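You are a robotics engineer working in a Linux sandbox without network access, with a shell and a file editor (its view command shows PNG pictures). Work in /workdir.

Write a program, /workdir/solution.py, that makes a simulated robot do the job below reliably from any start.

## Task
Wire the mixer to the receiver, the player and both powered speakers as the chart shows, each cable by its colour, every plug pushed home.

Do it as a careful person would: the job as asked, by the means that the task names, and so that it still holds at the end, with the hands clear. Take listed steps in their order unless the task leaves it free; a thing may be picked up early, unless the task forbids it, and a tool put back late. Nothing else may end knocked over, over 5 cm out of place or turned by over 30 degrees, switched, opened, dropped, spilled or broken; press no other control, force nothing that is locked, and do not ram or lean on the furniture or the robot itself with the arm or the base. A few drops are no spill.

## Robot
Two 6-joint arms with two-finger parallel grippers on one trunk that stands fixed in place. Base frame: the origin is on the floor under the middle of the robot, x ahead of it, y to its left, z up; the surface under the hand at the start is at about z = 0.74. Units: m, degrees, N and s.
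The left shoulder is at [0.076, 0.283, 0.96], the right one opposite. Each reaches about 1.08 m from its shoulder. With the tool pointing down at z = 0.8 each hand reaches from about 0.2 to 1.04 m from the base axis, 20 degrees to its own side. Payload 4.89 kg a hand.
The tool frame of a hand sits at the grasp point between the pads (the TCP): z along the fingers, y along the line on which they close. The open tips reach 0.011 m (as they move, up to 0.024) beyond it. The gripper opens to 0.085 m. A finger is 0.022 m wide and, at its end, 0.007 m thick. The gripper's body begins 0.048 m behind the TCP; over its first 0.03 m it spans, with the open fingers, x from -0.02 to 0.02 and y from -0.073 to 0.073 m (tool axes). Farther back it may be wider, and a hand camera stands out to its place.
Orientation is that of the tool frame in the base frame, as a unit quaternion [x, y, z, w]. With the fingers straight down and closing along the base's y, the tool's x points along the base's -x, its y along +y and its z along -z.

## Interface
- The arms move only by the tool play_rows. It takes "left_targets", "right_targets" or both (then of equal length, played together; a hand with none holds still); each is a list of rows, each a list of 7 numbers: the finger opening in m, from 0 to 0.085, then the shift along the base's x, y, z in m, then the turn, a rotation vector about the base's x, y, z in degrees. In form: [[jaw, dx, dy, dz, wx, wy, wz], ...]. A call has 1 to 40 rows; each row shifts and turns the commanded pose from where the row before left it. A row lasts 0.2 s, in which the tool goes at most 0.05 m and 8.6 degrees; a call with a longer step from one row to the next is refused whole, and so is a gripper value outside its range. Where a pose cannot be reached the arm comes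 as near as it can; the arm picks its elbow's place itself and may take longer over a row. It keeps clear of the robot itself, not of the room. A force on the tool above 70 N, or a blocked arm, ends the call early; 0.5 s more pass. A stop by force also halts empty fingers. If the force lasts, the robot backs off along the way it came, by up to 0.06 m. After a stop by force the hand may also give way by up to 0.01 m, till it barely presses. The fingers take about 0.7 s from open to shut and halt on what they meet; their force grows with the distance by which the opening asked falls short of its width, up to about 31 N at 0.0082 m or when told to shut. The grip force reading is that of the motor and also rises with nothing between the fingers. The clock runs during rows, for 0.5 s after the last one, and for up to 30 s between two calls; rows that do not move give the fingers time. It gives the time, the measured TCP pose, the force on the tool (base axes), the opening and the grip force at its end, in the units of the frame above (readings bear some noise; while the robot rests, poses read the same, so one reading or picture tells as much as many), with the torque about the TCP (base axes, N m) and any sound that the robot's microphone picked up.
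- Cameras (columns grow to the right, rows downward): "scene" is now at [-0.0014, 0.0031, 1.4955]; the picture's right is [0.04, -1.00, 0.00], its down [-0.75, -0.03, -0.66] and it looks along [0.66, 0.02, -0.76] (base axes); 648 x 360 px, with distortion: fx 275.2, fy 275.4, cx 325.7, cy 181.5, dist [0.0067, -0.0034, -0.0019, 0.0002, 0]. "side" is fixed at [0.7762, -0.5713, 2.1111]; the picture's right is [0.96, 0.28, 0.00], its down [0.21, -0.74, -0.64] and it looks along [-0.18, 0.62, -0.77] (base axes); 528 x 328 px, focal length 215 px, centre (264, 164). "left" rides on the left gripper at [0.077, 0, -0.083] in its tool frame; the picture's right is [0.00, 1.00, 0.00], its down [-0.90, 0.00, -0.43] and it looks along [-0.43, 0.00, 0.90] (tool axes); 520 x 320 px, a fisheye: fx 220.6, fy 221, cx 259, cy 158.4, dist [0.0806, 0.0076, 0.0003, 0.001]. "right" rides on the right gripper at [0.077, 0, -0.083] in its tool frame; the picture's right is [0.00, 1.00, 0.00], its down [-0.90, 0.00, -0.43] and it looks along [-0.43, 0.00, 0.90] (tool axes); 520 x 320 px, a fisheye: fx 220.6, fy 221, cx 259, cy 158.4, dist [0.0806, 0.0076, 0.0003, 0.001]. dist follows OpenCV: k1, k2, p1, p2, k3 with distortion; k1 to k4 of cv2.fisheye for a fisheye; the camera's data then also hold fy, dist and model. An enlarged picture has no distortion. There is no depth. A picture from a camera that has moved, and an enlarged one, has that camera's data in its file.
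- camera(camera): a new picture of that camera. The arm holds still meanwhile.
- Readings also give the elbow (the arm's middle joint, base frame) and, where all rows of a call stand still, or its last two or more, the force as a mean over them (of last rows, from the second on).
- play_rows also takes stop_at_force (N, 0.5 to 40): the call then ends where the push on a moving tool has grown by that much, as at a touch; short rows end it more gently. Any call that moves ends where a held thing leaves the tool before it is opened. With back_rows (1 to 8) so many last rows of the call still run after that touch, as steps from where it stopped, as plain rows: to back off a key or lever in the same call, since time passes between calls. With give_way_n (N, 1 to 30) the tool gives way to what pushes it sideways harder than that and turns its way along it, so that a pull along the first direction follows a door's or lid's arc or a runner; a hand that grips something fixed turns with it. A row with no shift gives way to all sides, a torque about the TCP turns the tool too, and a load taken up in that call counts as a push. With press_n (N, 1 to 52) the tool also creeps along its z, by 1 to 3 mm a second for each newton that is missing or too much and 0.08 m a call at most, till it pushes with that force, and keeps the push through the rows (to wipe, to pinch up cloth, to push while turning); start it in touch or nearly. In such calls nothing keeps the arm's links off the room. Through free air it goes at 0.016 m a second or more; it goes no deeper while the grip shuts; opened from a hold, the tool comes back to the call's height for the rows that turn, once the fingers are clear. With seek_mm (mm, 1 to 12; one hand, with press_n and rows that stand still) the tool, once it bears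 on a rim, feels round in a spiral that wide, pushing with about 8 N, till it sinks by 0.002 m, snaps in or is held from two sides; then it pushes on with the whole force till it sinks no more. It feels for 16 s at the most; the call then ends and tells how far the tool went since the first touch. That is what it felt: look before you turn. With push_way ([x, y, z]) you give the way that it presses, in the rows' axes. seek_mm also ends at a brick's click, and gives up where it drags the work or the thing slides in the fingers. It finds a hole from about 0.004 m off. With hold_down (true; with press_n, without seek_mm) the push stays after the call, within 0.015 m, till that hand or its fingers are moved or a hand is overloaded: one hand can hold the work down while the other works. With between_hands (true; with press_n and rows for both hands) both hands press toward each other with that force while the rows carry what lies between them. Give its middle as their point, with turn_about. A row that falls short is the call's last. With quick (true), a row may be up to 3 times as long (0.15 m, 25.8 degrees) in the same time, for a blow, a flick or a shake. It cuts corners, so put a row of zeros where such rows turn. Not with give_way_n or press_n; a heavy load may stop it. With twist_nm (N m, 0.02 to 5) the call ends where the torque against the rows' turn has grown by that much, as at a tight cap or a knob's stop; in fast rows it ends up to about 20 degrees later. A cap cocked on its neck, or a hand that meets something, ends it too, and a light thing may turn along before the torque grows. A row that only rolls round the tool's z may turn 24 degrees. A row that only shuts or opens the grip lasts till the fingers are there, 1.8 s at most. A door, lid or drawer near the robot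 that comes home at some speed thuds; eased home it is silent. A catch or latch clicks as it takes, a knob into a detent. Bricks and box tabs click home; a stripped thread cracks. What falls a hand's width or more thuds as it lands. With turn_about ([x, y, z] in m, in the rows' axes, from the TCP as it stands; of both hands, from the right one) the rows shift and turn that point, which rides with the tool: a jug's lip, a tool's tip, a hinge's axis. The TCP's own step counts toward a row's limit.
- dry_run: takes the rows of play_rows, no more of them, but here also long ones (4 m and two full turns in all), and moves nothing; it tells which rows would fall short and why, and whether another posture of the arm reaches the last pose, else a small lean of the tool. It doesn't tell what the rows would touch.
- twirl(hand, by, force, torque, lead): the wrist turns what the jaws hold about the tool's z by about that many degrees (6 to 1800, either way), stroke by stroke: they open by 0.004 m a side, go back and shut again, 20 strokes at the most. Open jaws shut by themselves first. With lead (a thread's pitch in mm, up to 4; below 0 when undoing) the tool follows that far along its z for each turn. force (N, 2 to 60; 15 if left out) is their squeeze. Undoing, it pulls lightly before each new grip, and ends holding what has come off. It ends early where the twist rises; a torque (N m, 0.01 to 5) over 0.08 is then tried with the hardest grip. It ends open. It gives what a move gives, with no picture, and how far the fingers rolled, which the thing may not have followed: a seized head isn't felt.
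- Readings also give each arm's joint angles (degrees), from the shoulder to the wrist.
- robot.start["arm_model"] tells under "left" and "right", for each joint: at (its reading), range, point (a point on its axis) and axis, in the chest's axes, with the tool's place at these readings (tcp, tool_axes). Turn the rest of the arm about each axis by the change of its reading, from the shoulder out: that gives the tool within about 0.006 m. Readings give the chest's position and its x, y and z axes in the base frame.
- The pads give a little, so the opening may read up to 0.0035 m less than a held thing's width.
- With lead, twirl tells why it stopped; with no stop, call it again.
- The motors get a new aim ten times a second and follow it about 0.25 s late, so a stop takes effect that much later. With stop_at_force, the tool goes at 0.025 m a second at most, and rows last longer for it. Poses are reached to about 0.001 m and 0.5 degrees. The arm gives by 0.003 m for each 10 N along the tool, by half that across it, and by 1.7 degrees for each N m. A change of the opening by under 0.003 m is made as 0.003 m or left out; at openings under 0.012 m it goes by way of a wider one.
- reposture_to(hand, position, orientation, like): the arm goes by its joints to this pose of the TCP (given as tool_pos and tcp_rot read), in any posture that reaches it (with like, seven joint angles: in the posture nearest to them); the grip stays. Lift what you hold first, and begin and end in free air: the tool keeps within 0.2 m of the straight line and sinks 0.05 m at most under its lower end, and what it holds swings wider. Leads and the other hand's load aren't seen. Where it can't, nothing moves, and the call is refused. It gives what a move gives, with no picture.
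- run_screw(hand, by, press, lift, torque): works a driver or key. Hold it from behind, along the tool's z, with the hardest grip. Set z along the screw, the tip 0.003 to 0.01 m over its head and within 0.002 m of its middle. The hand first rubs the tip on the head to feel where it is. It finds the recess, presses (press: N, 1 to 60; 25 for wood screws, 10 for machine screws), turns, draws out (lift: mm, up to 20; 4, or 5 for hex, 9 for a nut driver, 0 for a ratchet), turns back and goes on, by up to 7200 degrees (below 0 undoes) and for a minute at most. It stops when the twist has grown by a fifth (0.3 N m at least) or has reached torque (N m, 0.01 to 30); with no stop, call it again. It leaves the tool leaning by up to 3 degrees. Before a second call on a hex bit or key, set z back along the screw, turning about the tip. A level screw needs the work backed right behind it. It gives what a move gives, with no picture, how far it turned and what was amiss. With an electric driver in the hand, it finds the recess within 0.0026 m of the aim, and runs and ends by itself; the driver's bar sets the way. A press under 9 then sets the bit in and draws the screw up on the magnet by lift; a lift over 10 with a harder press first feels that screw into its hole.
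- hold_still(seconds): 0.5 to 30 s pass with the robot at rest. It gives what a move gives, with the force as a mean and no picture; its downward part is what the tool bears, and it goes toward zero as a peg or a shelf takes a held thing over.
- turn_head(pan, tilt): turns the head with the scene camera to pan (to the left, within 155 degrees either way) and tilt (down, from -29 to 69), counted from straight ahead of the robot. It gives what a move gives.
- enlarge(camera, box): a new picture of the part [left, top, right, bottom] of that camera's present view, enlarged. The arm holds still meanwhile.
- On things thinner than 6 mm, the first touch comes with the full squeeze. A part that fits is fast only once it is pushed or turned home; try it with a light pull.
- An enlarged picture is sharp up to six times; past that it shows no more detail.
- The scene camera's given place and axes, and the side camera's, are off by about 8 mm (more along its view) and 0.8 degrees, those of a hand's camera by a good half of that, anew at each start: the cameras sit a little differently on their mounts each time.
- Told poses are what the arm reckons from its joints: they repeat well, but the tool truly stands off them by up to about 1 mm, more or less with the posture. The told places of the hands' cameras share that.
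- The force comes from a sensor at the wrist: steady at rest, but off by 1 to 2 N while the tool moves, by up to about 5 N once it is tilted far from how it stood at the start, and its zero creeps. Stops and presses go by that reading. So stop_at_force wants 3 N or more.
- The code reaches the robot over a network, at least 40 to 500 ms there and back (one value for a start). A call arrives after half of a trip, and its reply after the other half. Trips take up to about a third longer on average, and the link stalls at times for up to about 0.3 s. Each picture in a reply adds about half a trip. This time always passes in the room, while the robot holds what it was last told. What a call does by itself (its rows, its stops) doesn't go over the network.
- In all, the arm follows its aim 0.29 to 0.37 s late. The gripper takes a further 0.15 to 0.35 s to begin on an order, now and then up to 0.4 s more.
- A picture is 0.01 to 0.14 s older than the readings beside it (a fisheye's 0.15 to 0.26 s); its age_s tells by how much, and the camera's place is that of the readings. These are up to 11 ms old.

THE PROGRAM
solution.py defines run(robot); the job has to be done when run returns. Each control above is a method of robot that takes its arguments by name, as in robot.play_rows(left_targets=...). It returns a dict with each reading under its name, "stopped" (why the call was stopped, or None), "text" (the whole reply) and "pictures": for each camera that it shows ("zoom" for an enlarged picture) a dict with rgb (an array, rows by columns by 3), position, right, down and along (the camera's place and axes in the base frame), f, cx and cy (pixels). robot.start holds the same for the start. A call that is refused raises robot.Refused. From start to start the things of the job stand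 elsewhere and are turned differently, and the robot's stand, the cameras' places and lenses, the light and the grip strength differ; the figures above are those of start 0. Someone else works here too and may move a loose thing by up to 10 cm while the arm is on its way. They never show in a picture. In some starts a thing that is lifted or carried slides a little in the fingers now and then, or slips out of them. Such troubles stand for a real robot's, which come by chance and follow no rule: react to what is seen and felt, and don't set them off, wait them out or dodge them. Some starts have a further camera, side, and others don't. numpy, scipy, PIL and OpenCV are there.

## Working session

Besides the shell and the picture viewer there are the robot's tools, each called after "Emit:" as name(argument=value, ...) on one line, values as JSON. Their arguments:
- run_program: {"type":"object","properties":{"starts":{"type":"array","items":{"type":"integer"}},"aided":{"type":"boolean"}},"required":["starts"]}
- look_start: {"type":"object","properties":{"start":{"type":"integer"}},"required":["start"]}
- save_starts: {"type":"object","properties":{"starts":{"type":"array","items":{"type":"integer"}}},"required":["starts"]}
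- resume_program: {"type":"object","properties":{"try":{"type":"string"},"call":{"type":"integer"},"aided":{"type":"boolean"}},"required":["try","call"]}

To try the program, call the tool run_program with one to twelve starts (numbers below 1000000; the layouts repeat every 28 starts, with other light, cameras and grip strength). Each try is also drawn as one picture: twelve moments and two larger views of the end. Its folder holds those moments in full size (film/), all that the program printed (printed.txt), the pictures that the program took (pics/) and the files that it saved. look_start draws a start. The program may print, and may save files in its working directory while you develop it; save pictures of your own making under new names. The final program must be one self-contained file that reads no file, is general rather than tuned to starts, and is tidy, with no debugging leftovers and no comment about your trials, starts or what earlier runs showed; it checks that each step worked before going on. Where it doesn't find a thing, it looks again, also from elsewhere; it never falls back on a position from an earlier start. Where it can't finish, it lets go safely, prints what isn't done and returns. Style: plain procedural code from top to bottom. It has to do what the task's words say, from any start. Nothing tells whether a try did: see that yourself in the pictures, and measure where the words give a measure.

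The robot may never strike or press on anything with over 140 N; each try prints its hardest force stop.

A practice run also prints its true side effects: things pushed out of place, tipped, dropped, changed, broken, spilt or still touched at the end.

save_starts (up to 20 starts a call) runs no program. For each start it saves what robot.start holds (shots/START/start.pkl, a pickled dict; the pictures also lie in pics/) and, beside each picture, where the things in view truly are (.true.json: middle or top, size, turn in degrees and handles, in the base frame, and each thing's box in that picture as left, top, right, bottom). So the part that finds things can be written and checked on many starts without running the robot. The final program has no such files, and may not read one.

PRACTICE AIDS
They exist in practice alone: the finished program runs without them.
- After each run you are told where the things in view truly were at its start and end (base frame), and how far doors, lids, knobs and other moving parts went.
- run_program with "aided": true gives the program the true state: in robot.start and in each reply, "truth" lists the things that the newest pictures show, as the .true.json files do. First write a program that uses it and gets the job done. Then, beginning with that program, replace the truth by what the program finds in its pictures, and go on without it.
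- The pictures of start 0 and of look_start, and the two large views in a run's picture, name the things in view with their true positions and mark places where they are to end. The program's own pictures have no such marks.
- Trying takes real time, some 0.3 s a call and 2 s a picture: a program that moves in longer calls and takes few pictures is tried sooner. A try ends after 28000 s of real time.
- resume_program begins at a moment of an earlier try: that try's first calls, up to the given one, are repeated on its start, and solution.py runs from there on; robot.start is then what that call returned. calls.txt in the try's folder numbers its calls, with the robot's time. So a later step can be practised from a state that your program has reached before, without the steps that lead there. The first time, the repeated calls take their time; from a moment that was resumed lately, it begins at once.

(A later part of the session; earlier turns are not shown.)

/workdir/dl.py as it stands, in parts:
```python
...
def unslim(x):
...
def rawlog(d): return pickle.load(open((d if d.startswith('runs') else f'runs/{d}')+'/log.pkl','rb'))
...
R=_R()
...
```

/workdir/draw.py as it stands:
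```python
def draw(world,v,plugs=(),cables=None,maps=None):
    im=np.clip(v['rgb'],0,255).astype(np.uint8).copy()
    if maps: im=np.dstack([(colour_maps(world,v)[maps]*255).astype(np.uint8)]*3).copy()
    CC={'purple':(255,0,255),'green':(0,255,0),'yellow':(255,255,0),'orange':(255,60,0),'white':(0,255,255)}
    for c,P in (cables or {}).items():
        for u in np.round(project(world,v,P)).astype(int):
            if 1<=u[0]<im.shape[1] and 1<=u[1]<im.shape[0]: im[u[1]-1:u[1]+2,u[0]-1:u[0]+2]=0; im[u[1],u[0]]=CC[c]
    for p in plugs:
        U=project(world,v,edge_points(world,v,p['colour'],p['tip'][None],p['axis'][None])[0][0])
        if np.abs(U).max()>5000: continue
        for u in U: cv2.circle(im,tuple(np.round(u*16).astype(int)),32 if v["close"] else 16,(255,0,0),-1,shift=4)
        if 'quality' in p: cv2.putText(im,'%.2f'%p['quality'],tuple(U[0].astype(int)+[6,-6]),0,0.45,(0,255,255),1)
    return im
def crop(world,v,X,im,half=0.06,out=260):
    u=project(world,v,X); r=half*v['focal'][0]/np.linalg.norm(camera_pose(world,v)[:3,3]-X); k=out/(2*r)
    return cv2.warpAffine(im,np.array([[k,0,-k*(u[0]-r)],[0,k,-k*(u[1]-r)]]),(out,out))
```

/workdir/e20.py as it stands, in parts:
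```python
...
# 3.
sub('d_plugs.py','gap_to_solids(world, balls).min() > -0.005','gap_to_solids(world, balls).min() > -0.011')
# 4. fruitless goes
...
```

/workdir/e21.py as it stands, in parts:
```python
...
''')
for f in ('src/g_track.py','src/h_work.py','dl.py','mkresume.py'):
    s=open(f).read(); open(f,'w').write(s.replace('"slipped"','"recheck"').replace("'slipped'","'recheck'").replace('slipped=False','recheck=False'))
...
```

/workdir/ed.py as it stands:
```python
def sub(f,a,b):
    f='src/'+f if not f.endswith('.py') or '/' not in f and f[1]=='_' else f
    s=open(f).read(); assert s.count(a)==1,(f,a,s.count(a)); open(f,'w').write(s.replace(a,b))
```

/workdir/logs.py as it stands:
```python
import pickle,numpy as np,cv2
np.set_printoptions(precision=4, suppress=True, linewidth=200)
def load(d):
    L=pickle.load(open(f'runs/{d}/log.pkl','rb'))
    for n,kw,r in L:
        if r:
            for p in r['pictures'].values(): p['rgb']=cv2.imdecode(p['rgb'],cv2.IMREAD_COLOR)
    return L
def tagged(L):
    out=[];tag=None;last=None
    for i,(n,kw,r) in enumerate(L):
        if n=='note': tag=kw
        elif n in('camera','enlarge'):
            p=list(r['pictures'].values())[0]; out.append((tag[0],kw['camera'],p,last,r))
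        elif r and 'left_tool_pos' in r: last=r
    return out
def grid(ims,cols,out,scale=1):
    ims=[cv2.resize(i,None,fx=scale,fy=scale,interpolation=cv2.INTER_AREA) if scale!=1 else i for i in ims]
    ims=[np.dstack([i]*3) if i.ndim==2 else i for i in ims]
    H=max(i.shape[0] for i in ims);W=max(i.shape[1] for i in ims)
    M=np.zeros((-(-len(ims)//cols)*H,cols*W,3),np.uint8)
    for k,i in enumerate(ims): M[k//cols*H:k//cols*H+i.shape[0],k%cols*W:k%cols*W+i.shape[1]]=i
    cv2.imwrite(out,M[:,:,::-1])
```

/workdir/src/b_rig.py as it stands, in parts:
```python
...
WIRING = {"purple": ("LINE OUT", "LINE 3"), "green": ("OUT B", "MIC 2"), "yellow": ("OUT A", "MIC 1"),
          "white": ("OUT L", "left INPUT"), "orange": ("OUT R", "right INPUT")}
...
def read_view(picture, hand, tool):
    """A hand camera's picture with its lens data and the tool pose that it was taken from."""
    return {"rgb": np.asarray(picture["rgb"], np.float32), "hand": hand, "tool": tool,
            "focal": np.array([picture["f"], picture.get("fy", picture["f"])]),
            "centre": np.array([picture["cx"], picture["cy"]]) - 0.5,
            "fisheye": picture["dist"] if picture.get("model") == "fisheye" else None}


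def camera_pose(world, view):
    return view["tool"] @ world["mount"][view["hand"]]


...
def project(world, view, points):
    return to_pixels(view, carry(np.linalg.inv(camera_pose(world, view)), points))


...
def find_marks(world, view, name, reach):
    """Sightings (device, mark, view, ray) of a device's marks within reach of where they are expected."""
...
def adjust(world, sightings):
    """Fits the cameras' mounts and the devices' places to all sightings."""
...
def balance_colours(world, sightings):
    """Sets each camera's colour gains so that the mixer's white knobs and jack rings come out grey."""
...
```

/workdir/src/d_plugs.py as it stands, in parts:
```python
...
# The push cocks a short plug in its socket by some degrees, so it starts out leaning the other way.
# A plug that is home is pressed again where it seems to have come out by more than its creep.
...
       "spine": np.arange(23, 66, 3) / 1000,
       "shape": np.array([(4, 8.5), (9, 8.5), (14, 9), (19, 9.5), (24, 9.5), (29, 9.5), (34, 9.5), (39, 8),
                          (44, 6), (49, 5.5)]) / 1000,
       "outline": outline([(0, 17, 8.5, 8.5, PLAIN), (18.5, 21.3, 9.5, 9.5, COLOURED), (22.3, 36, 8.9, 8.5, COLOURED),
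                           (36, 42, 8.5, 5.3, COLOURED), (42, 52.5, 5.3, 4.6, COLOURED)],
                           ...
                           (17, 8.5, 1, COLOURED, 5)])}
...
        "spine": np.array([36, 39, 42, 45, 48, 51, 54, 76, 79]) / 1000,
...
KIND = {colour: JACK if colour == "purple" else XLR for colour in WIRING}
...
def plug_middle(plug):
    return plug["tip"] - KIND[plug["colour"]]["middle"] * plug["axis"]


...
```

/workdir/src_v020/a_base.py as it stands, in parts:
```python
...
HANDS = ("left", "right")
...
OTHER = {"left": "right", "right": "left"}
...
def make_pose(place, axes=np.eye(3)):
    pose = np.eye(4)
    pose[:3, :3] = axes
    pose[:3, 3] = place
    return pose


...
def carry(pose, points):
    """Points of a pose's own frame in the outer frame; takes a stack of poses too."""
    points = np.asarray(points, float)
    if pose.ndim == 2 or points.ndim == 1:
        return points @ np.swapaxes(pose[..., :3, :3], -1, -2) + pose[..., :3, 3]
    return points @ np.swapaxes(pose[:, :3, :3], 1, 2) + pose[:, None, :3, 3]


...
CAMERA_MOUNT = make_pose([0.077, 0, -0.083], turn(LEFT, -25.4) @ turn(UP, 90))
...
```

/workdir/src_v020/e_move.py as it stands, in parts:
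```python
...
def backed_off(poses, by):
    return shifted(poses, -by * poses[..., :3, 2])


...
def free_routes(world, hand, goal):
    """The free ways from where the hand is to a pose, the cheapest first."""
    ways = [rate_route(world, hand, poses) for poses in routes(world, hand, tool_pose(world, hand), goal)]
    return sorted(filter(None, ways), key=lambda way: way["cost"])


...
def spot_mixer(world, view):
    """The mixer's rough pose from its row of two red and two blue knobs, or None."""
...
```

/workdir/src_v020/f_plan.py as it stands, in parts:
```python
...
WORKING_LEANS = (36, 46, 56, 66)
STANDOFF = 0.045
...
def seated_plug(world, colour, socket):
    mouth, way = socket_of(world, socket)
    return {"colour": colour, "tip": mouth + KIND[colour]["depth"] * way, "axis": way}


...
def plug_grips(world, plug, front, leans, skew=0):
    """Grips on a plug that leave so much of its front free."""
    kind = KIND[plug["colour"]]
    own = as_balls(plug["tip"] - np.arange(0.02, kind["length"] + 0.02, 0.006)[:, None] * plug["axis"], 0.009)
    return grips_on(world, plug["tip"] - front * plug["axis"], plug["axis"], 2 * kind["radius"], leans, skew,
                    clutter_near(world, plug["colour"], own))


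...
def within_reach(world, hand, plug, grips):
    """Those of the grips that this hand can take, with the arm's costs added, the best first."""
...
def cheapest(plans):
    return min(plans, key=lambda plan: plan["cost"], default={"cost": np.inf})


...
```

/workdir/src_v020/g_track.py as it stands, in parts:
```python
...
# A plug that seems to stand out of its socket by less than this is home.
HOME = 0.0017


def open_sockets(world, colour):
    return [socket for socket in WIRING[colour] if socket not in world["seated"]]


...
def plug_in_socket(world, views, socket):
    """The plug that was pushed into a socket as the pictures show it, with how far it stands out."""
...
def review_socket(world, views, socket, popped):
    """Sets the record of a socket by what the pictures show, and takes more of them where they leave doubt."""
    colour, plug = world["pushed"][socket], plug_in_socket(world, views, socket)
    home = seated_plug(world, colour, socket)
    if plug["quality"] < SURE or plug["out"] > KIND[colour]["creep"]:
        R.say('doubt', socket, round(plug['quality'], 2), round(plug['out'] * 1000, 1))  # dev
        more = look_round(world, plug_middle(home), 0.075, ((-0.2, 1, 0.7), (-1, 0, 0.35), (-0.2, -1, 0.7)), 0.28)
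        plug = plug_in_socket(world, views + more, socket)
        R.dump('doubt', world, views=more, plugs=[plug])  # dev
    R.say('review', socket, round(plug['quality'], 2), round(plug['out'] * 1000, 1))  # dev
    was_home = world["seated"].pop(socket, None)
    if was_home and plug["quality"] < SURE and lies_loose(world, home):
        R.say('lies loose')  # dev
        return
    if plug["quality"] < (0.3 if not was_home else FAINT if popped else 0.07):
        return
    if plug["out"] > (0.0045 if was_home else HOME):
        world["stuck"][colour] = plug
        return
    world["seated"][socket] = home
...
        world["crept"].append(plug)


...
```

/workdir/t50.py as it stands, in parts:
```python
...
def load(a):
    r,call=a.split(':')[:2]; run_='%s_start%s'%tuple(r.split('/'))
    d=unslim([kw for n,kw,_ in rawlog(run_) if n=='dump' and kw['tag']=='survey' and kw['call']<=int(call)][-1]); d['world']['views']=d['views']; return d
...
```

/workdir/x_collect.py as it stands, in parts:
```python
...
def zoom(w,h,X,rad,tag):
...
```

```bash
cd /workdir && ls runs/020_start96 && ls runs/020_start96/pics | wc -l && ls runs/020_start96/pics | grep zoom.png | tail -3; ls runs/020_start96/pics | tail -6; f=$(ls runs/020_start96/pics/*zoom*.json | tail -1); cat $f | head -c 700; echo; ls runs/020_start96/film; ls runs/020_start104/pics | wc -l
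```

```text
calls.txt
film
film.png
pics
printed.txt
solution.py
956
991_zoom.png
994_zoom.png
997_zoom.png
991_zoom.json
991_zoom.png
994_zoom.json
994_zoom.png
997_zoom.json
997_zoom.png
{"position": [0.5704, -0.4447, 1.0631], "right": [-0.7334, 0.6717, -0.1047], "down": [0.3899, 0.5419, 0.7445], "along": [0.5568, 0.5052, -0.6593], "f": 409.2, "cx": 267.8, "cy": 353.8, "age_s": 0.21}
00_0s.png
01_61s.png
02_258s.png
03_450s.png
04_743s.png
05_1159s.png
06_1807s.png
07_2239s.png
08_2778s.png
09_3421s.png
10_4675s.png
11_5355s.png
262
```

View /workdir/runs/020_start96/film.png

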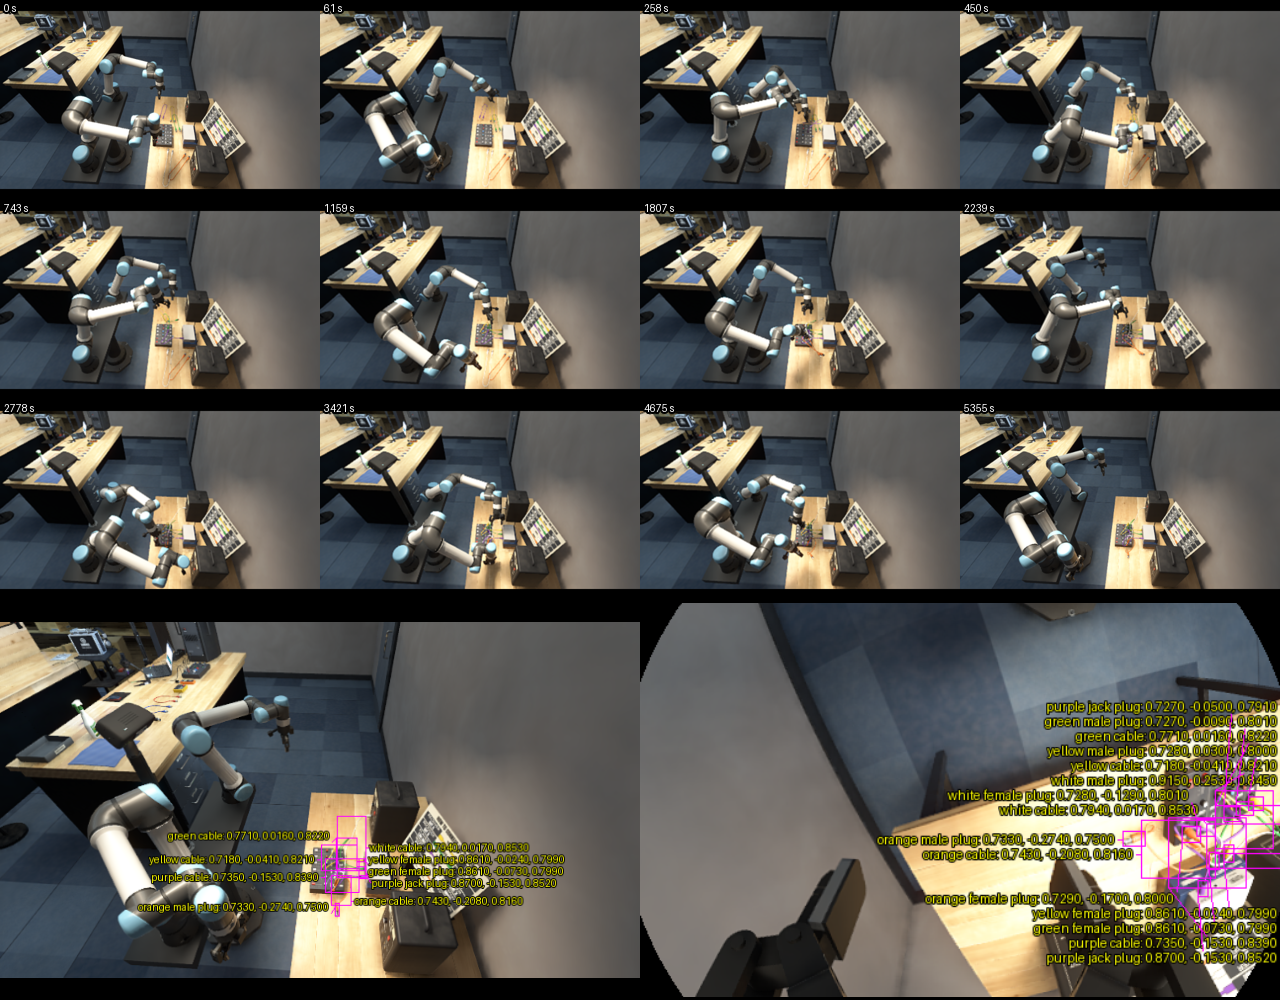

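```bash
cd /workdir && cat > mz.py <<'EOF'
# montage of a run's own pictures: run from to step size cols
import sys,glob,cv2,numpy as np,re
d='runs/%s_start%s'%tuple(sys.argv[1].split('/')); a,b,st,sz,cols=map(int,sys.argv[2:7])
T={int(l.split()[0]):float(l.split()[1]) for l in open(d+'/calls.txt') if l.split()[0].isdigit()}
F=sorted((int(re.search(r'(\d+)_zoom',f)[1]),f) for f in glob.glob(d+'/pics/*zoom.png')); F=[x for x in F if a<=x[0]<=b][::st]
tiles=[]
for n,f in F:
    im=cv2.resize(cv2.imread(f),(sz,sz),interpolation=cv2.INTER_AREA); cv2.putText(im,'%d %ds'%(n,T.get(n,0)),(3,14),0,.45,(0,255,255),1); tiles.append(im)
tiles+=[0*tiles[0]]*(-len(tiles)%cols)
cv2.imwrite('v/mz.png',np.vstack([np.hstack(tiles[k:k+cols]) for k in range(0,len(tiles),cols)])); print(len(F))
EOF
python3 mz.py 020/96 330 760 3 200 8
```

```text
46
```

View /workdir/v/mz.png

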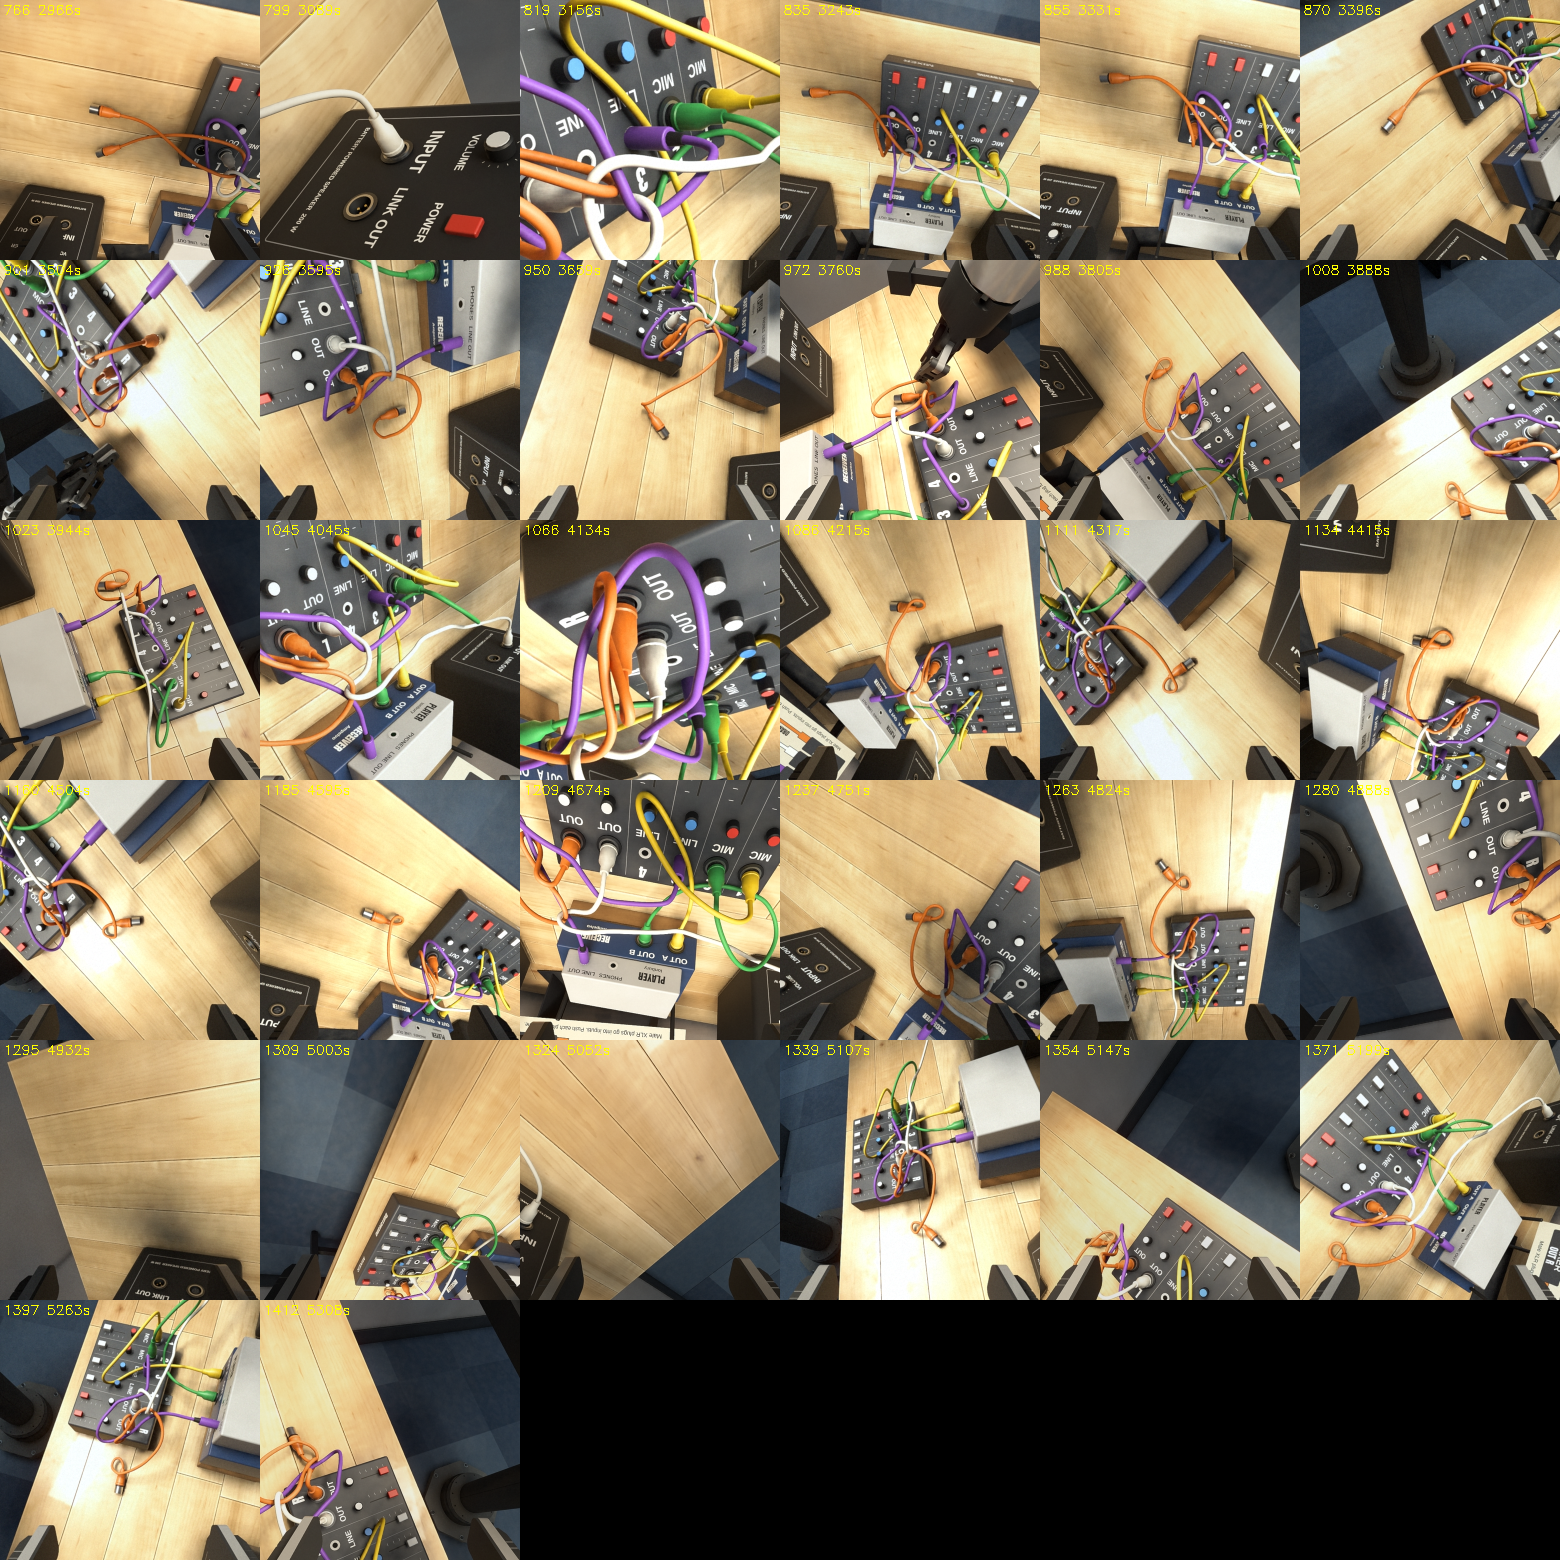

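```bash
cd /workdir && python3 mz.py 020/96 765 1420 7 260 6
```

```text
32
```

View /workdir/v/mz.png

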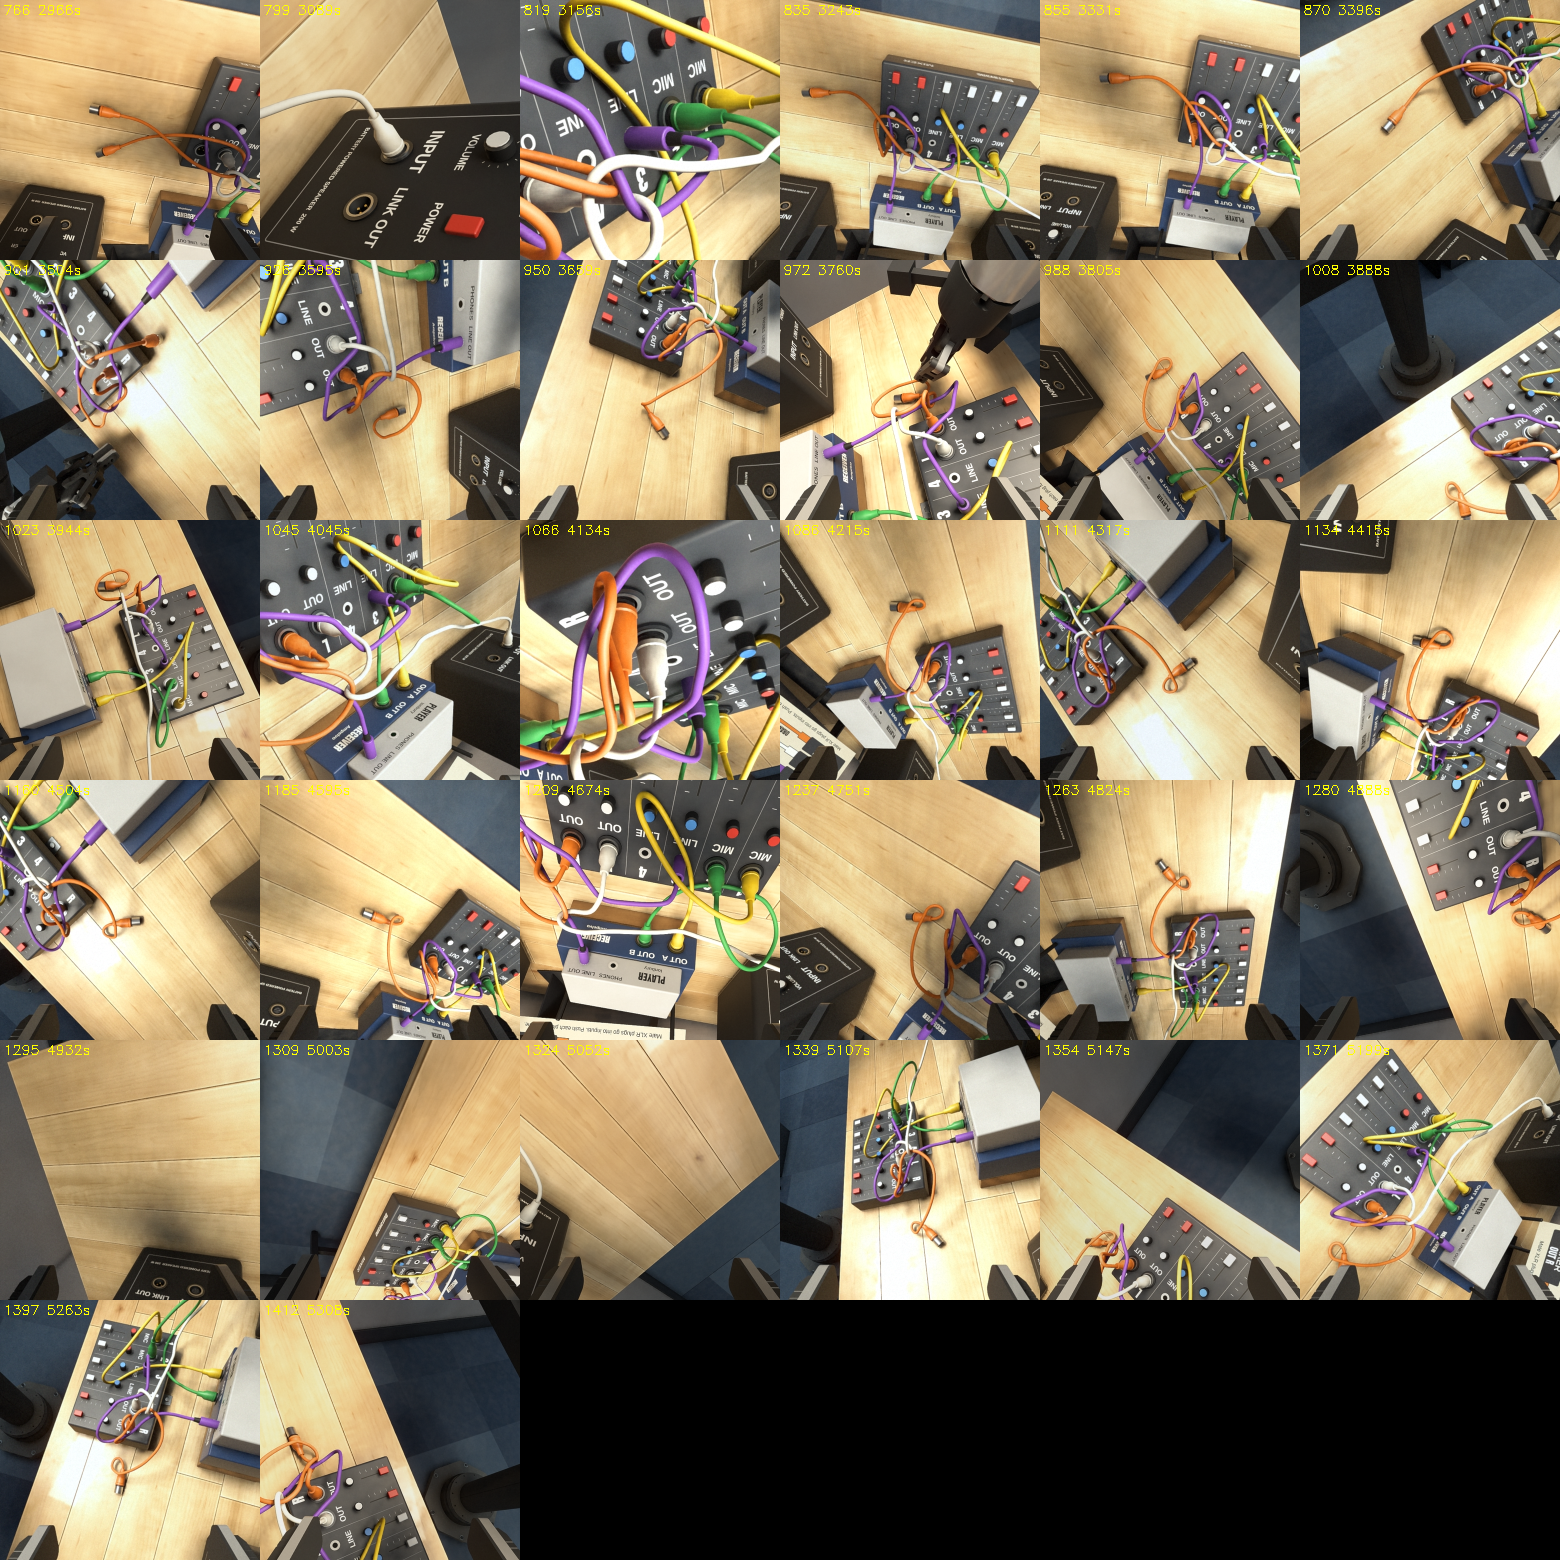

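```bash
cd /workdir && python3 mz.py 020/104 375 417 1 260 6; cat > t59.py <<'EOF'
# redo the equipment survey and the final review from a clean run's saved pictures
exec(open('dl.py').read()); R.quiet=True; import json,re
def go(d):
    F=sorted((int(re.search(r'(\d+)_zoom',f)[1]),f) for f in glob.glob(d+'/pics/*zoom.png'))
    def view(f,hand):
        j=json.load(open(f[:-3]+'json')); cam=make_pose(j['position'],Rotation.from_matrix(np.array([j['right'],j['down'],j['along']]).T).as_matrix())
        v=read_view({**j,'rgb':cv2.imread(f)[...,::-1]},hand,cam@np.linalg.inv(CAMERA_MOUNT)); v.update(arms=np.zeros((0,4)),close=False); return v
    w={'mount':dict.fromkeys(HANDS,CAMERA_MOUNT),'devices':{},'gains':{},'seated':{},'pushed':{s:c for c in WIRING for s in WIRING[c]}}
    k=0
    while (p:=spot_mixer(w,view(F[k][1],HANDS[k%2]))) is None: k+=1
    w['devices']['mixer']=p; shots=[]
    for h in HANDS:
        o=OTHER[h]
        for hh,names in [(o,[o+' speaker'])]*2+[(h,['mixer'])]*3+[(h,['receiver','player'])]:
            k+=1; v=view(F[k][1],hh); shots+=[(v,n) for n in names]
    for reach in (0.025,0.01):
        S=[s for v,n in shots for s in find_marks(w,v,n,reach)]; adjust(w,S)
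    balance_colours(w,S); out=d[5:]
    for s in ('left INPUT','right INPUT'):
        m=plug_middle(seated_plug(w,w['pushed'][s],s)); V=[]; N=[]
        for n,f in F[-40:]:
            v=view(f,s.split()[0]); l=carry(np.linalg.inv(camera_pose(w,v)),m); v['scale']=v['focal'][0]/l[2]; size=np.array(v['rgb'].shape[1::-1])
            if np.abs(project(w,v,m)/size-.5).max()<.1 and .17<size[0]/v['scale']<.27: V.append(v); N.append(n)
        if len(V)>1: p=plug_in_socket(w,V[-3:],s); out+=' %s %s q%.2f out %.2f'%(s,N,p['quality'],p['out']*1000)
    return out
from multiprocessing import Pool
for o in Pool(2).imap(go,sorted(glob.glob('runs/020_*'))): print(o,flush=True)
EOF
timeout 300 python3 t59.py 2>&1 | tail -14
```

```text
11
020_start100 left INPUT [543, 546, 549] q0.76 out 0.17 right INPUT [568, 571, 574] q0.32 out 0.58
020_start101 left INPUT [442, 444, 446] q0.42 out -1.91 right INPUT [460, 463, 465] q0.42 out -0.13
020_start102 left INPUT [473, 476, 479, 536, 538, 540] q0.58 out -0.04 right INPUT [509, 514, 516, 551, 553, 555] q0.52 out -0.05
020_start103 left INPUT [350, 354, 356] q0.56 out 0.43 right INPUT [384, 387, 389] q0.34 out 0.42
020_start104 left INPUT [448, 450, 452] q0.43 out 1.29 right INPUT [464, 466, 468] q0.63 out -0.18
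020_start105 left INPUT [536, 539, 542] q0.77 out 0.15 right INPUT [559, 562, 564] q0.69 out -0.20
020_start106 left INPUT [382, 385, 389] q0.74 out 0.07 right INPUT [420, 422, 424] q0.58 out 2.00
020_start107 left INPUT [524, 527, 530] q0.81 out 0.46 right INPUT [542, 545, 547] q0.21 out 1.47
020_start96 left INPUT [1468, 1471, 1473] q0.37 out 0.75
020_start97 left INPUT [430, 433, 436] q0.62 out 0.77 right INPUT [446, 449, 451] q0.15 out 0.64
020_start98 left INPUT [573, 576, 579] q0.48 out 0.32 right INPUT [608, 611, 614] q0.16 out -0.54
020_start99 left INPUT [668, 670, 672] q0.60 out 1.73 right INPUT [682, 685, 687] q0.15 out 0.21
```

View /workdir/v/mz.png

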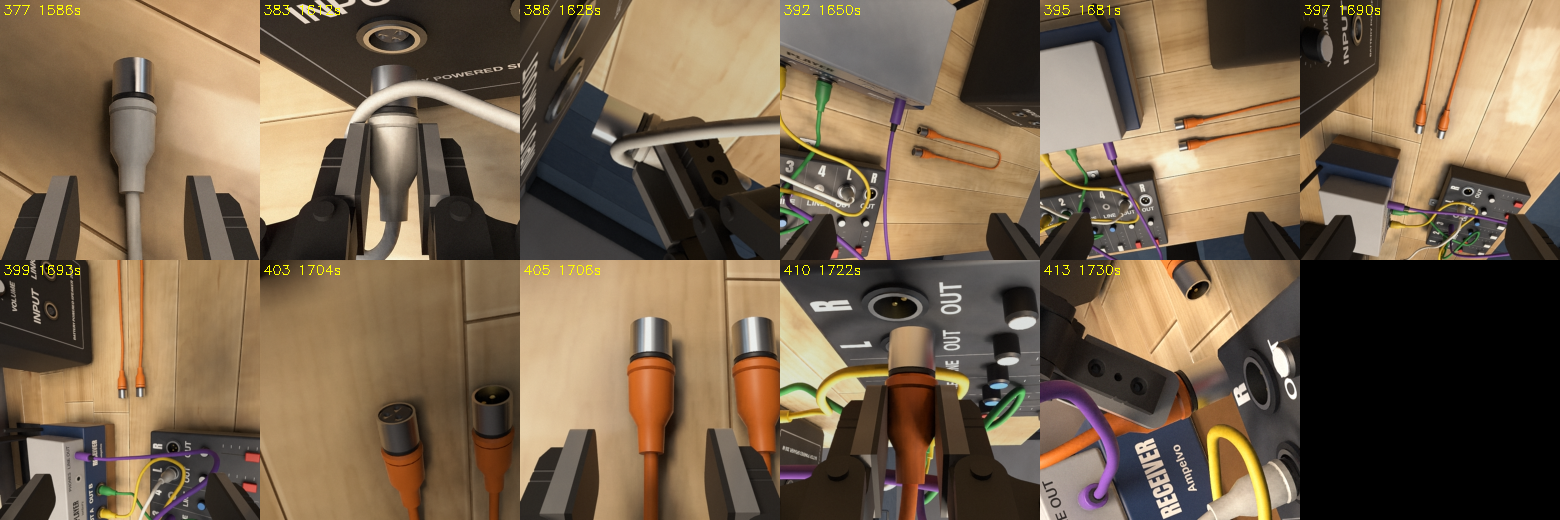

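```bash
cd /workdir && cmp solution.py final_v020.py && diff -r src src_v020 && cat > e23.py <<'EOF'
from ed import sub
sub('d_plugs.py','''# A plug that is home is pressed again where it seems to have come out by more than its creep.
''','')
sub('d_plugs.py',' "creep": 0.0016,','')
sub('d_plugs.py',' "creep": 0.0011,','')
sub('g_track.py','''HOME = 0.0017
''','''HOME = 0.0017

# A plug that seems to have crept out by more than this is pressed again; the crowded XLR plugs show less exactly.
CREEP = {**dict.fromkeys(("MIC 1", "MIC 2", "OUT L", "OUT R", "OUT A", "OUT B"), 0.0016),
         **dict.fromkeys(("LINE 3", "LINE OUT", "left INPUT", "right INPUT"), 0.0011)}
''')
sub('g_track.py','plug["out"] > KIND[colour]["creep"]:','plug["out"] > CREEP[socket]:')
sub('g_track.py','plug["out"] > KIND[colour]["creep"] +','plug["out"] > CREEP[socket] +')
EOF
python3 e23.py && sh final.sh && diff final_v020.py solution.py; grep -c '"creep"' solution.py; python3 -c "
import solution as s
assert set(s.CREEP)=={k for v in s.WIRING.values() for k in v}; print('ok')" && cp -r src src_v021 && cp solution.py final_v021.py
```

```text
2018 lines; long: [] leftovers: []
unused globals ['run']
keys missing []
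467,468c467
< # A plug that is home is pressed again where it seems to have come out by more than its creep.
< XLR = {"length": 0.052, "middle": 0.028, "depth": 0.015, "radius": 0.0095, "cocking": 4, "creep": 0.0016,
---
> XLR = {"length": 0.052, "middle": 0.028, "depth": 0.015, "radius": 0.0095, "cocking": 4,
476c475
< JACK = {"length": 0.07, "middle": 0.045, "depth": 0.03, "radius": 0.007, "cocking": 0, "creep": 0.0011,
---
> JACK = {"length": 0.07, "middle": 0.045, "depth": 0.03, "radius": 0.007, "cocking": 0,
1410a1410,1413
> # A plug that seems to have crept out by more than this is pressed again; the crowded XLR plugs show less exactly.
> CREEP = {**dict.fromkeys(("MIC 1", "MIC 2", "OUT L", "OUT R", "OUT A", "OUT B"), 0.0016),
>          **dict.fromkeys(("LINE 3", "LINE OUT", "left INPUT", "right INPUT"), 0.0011)}
> 
1585c1588
<     if plug["quality"] < SURE or plug["out"] > KIND[colour]["creep"]:
---
>     if plug["quality"] < SURE or plug["out"] > CREEP[socket]:
1597c1600
<     if plug["out"] > KIND[colour]["creep"] + 0.001 * world["pressed"].count(socket):
---
>     if plug["out"] > CREEP[socket] + 0.001 * world["pressed"].count(socket):
0
ok
```

```bash
cd /workdir && cat > t60.py <<'EOF'
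# is there a grip for pressing the speaker plugs again, in the final states?
exec(open('dl.py').read()); R.quiet=True
for d in sorted(glob.glob('runs/019_*'))[::2]:
    w=unslim([kw for n,kw,r in rawlog(d) if n=='dump'][-1])['world']; o=d[5:]
    for s in ('left INPUT','right INPUT'):
        plug=w['seated'][s]; around={**w,'seated':{n:x for n,x in w['seated'].items() if n!=s}}
        G=[g for f in (0.004,0.012) for g in plug_grips(around,plug,0.015+f,WORKING_LEANS)]
        p=cheapest([p for h in HANDS for p in within_reach(around,h,plug,G)]); w['jaw'][p['hand']]=p['jaw']
        o+=' | %s %s %.1f z%s routes %d'%(s,p['hand'],p['cost'],p['pose'][:3,2].round(1),len(free_routes(w,p['hand'],backed_off(p['pose'],STANDOFF))))
    print(o)
EOF
timeout 200 python3 t60.py; grep -h -A8 PRESS runs/01[89]_*/trace.txt | grep -E "PRESS|rocked|pick:" | cut -c1-110
```

```text
019_start84 | left INPUT left 1.1 z[ 0.8  0.4 -0.4] routes 8 | right INPUT right 1.3 z[ 0.8  0.4 -0.4] routes 8
019_start86 | left INPUT left 1.2 z[ 0.8 -0.4 -0.4] routes 8 | right INPUT right 1.0 z[ 0.8 -0.4 -0.4] routes 8
019_start88 | left INPUT left 1.1 z[ 0.7  0.5 -0.5] routes 8 | right INPUT right 1.0 z[ 0.8  0.3 -0.5] routes 8
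019_start90 | left INPUT left 1.2 z[ 0.8  0.4 -0.4] routes 6 | right INPUT right 2.6 z[ 0.8 -0.4 -0.4] routes 8
019_start92 | left INPUT left 1.2 z[ 0.8 -0.4 -0.4] routes 7 | right INPUT right 1.0 z[ 0.8 -0.4 -0.4] routes 8
019_start94 | left INPUT left 1.1 z[ 0.8  0.4 -0.4] routes 6 | right INPUT right 1.2 z[ 0.8 -0.4 -0.4] routes 8
[699 2814s] GO green PRESS+OUTB R 10.6 56 [ 0.156 -0.003  0.01 ] [ 1. -0.  0.] [ 0.59  0.39 -0.71] 0.025
[706 2863s] rocked [11.2 -0.6 -0.3] [-26.0, -6.3, 5.2]
[795 1945s] GO green PRESS+OUTB L 1.3 66 [ 0.157 -0.003  0.01 ] [ 1.   0.  -0.1] [ 0.33 -0.45 -0.83] 0.032
[803 2000s] rocked [ 2.  -0.1 -1.1] [-27.5, 3.6, 4.9]
[492 1895s] GO yellow PRESS+OUTA L 1.1 66 [0.159 0.046 0.011] [ 1. -0. -0.] [ 0.35 -0.81 -0.47] 0.032
[498 1936s] rocked [ 7.  -1.7 -3.1] [-26.0, -2.8, 3.3]
[449 1803s] GO green PRESS+MIC2 L 9.4 56 [-0.001  0.06  -0.013] [-0.  0. -1.] [ 0.79 -0.19 -0.59] 0.025
[454 1832s] pick: not reached
[606 2194s] GO green PRESS+OUTB L 5.8 66 [ 0.157 -0.004  0.011] [ 1.  0. -0.] [ 0.4  -0.12 -0.91] 0.032
[613 2236s] rocked [ 1.5  0.6 -0.2] [-24.8, 6.2, 4.6]
[531 2016s] GO white PRESS+OUTL R 5.0 56 [-0.003 -0.061 -0.013] [-0.1 -0.1 -1. ] [ 0.75  0.16 -0.65] 0.025
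[537 2044s] rocked [-0.7  1.3 -9.7] [-3.5, 2.1, -3.3]
[360 1410s] GO white PRESS+OUTL R 2.2 36 [-0.002 -0.062 -0.013] [-0.1 -0.1 -1. ] [-0.21  0.46 -0.86] 0.032
[363 1436s] pick: not there
```

```bash
cd /workdir && cmp solution.py final_v021.py && echo same && diff final_v020.py solution.py; python3 -c "import ast;ast.parse(open('solution.py').read());print('ok')"; wc solution.py
```

```text
same
467,468c467
< # A plug that is home is pressed again where it seems to have come out by more than its creep.
< XLR = {"length": 0.052, "middle": 0.028, "depth": 0.015, "radius": 0.0095, "cocking": 4, "creep": 0.0016,
---
> XLR = {"length": 0.052, "middle": 0.028, "depth": 0.015, "radius": 0.0095, "cocking": 4,
476c475
< JACK = {"length": 0.07, "middle": 0.045, "depth": 0.03, "radius": 0.007, "cocking": 0, "creep": 0.0011,
---
> JACK = {"length": 0.07, "middle": 0.045, "depth": 0.03, "radius": 0.007, "cocking": 0,
1410a1410,1413
> # A plug that seems to have crept out by more than this is pressed again; the crowded XLR plugs show less exactly.
> CREEP = {**dict.fromkeys(("MIC 1", "MIC 2", "OUT L", "OUT R", "OUT A", "OUT B"), 0.0016),
>          **dict.fromkeys(("LINE 3", "LINE OUT", "left INPUT", "right INPUT"), 0.0011)}
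> 
1585c1588
<     if plug["quality"] < SURE or plug["out"] > KIND[colour]["creep"]:
---
>     if plug["quality"] < SURE or plug["out"] > CREEP[socket]:
1597c1600
<     if plug["out"] > KIND[colour]["creep"] + 0.001 * world["pressed"].count(socket):
---
>     if plug["out"] > CREEP[socket] + 0.001 * world["pressed"].count(socket):
ok
  2018  12906 105034 solution.py
```

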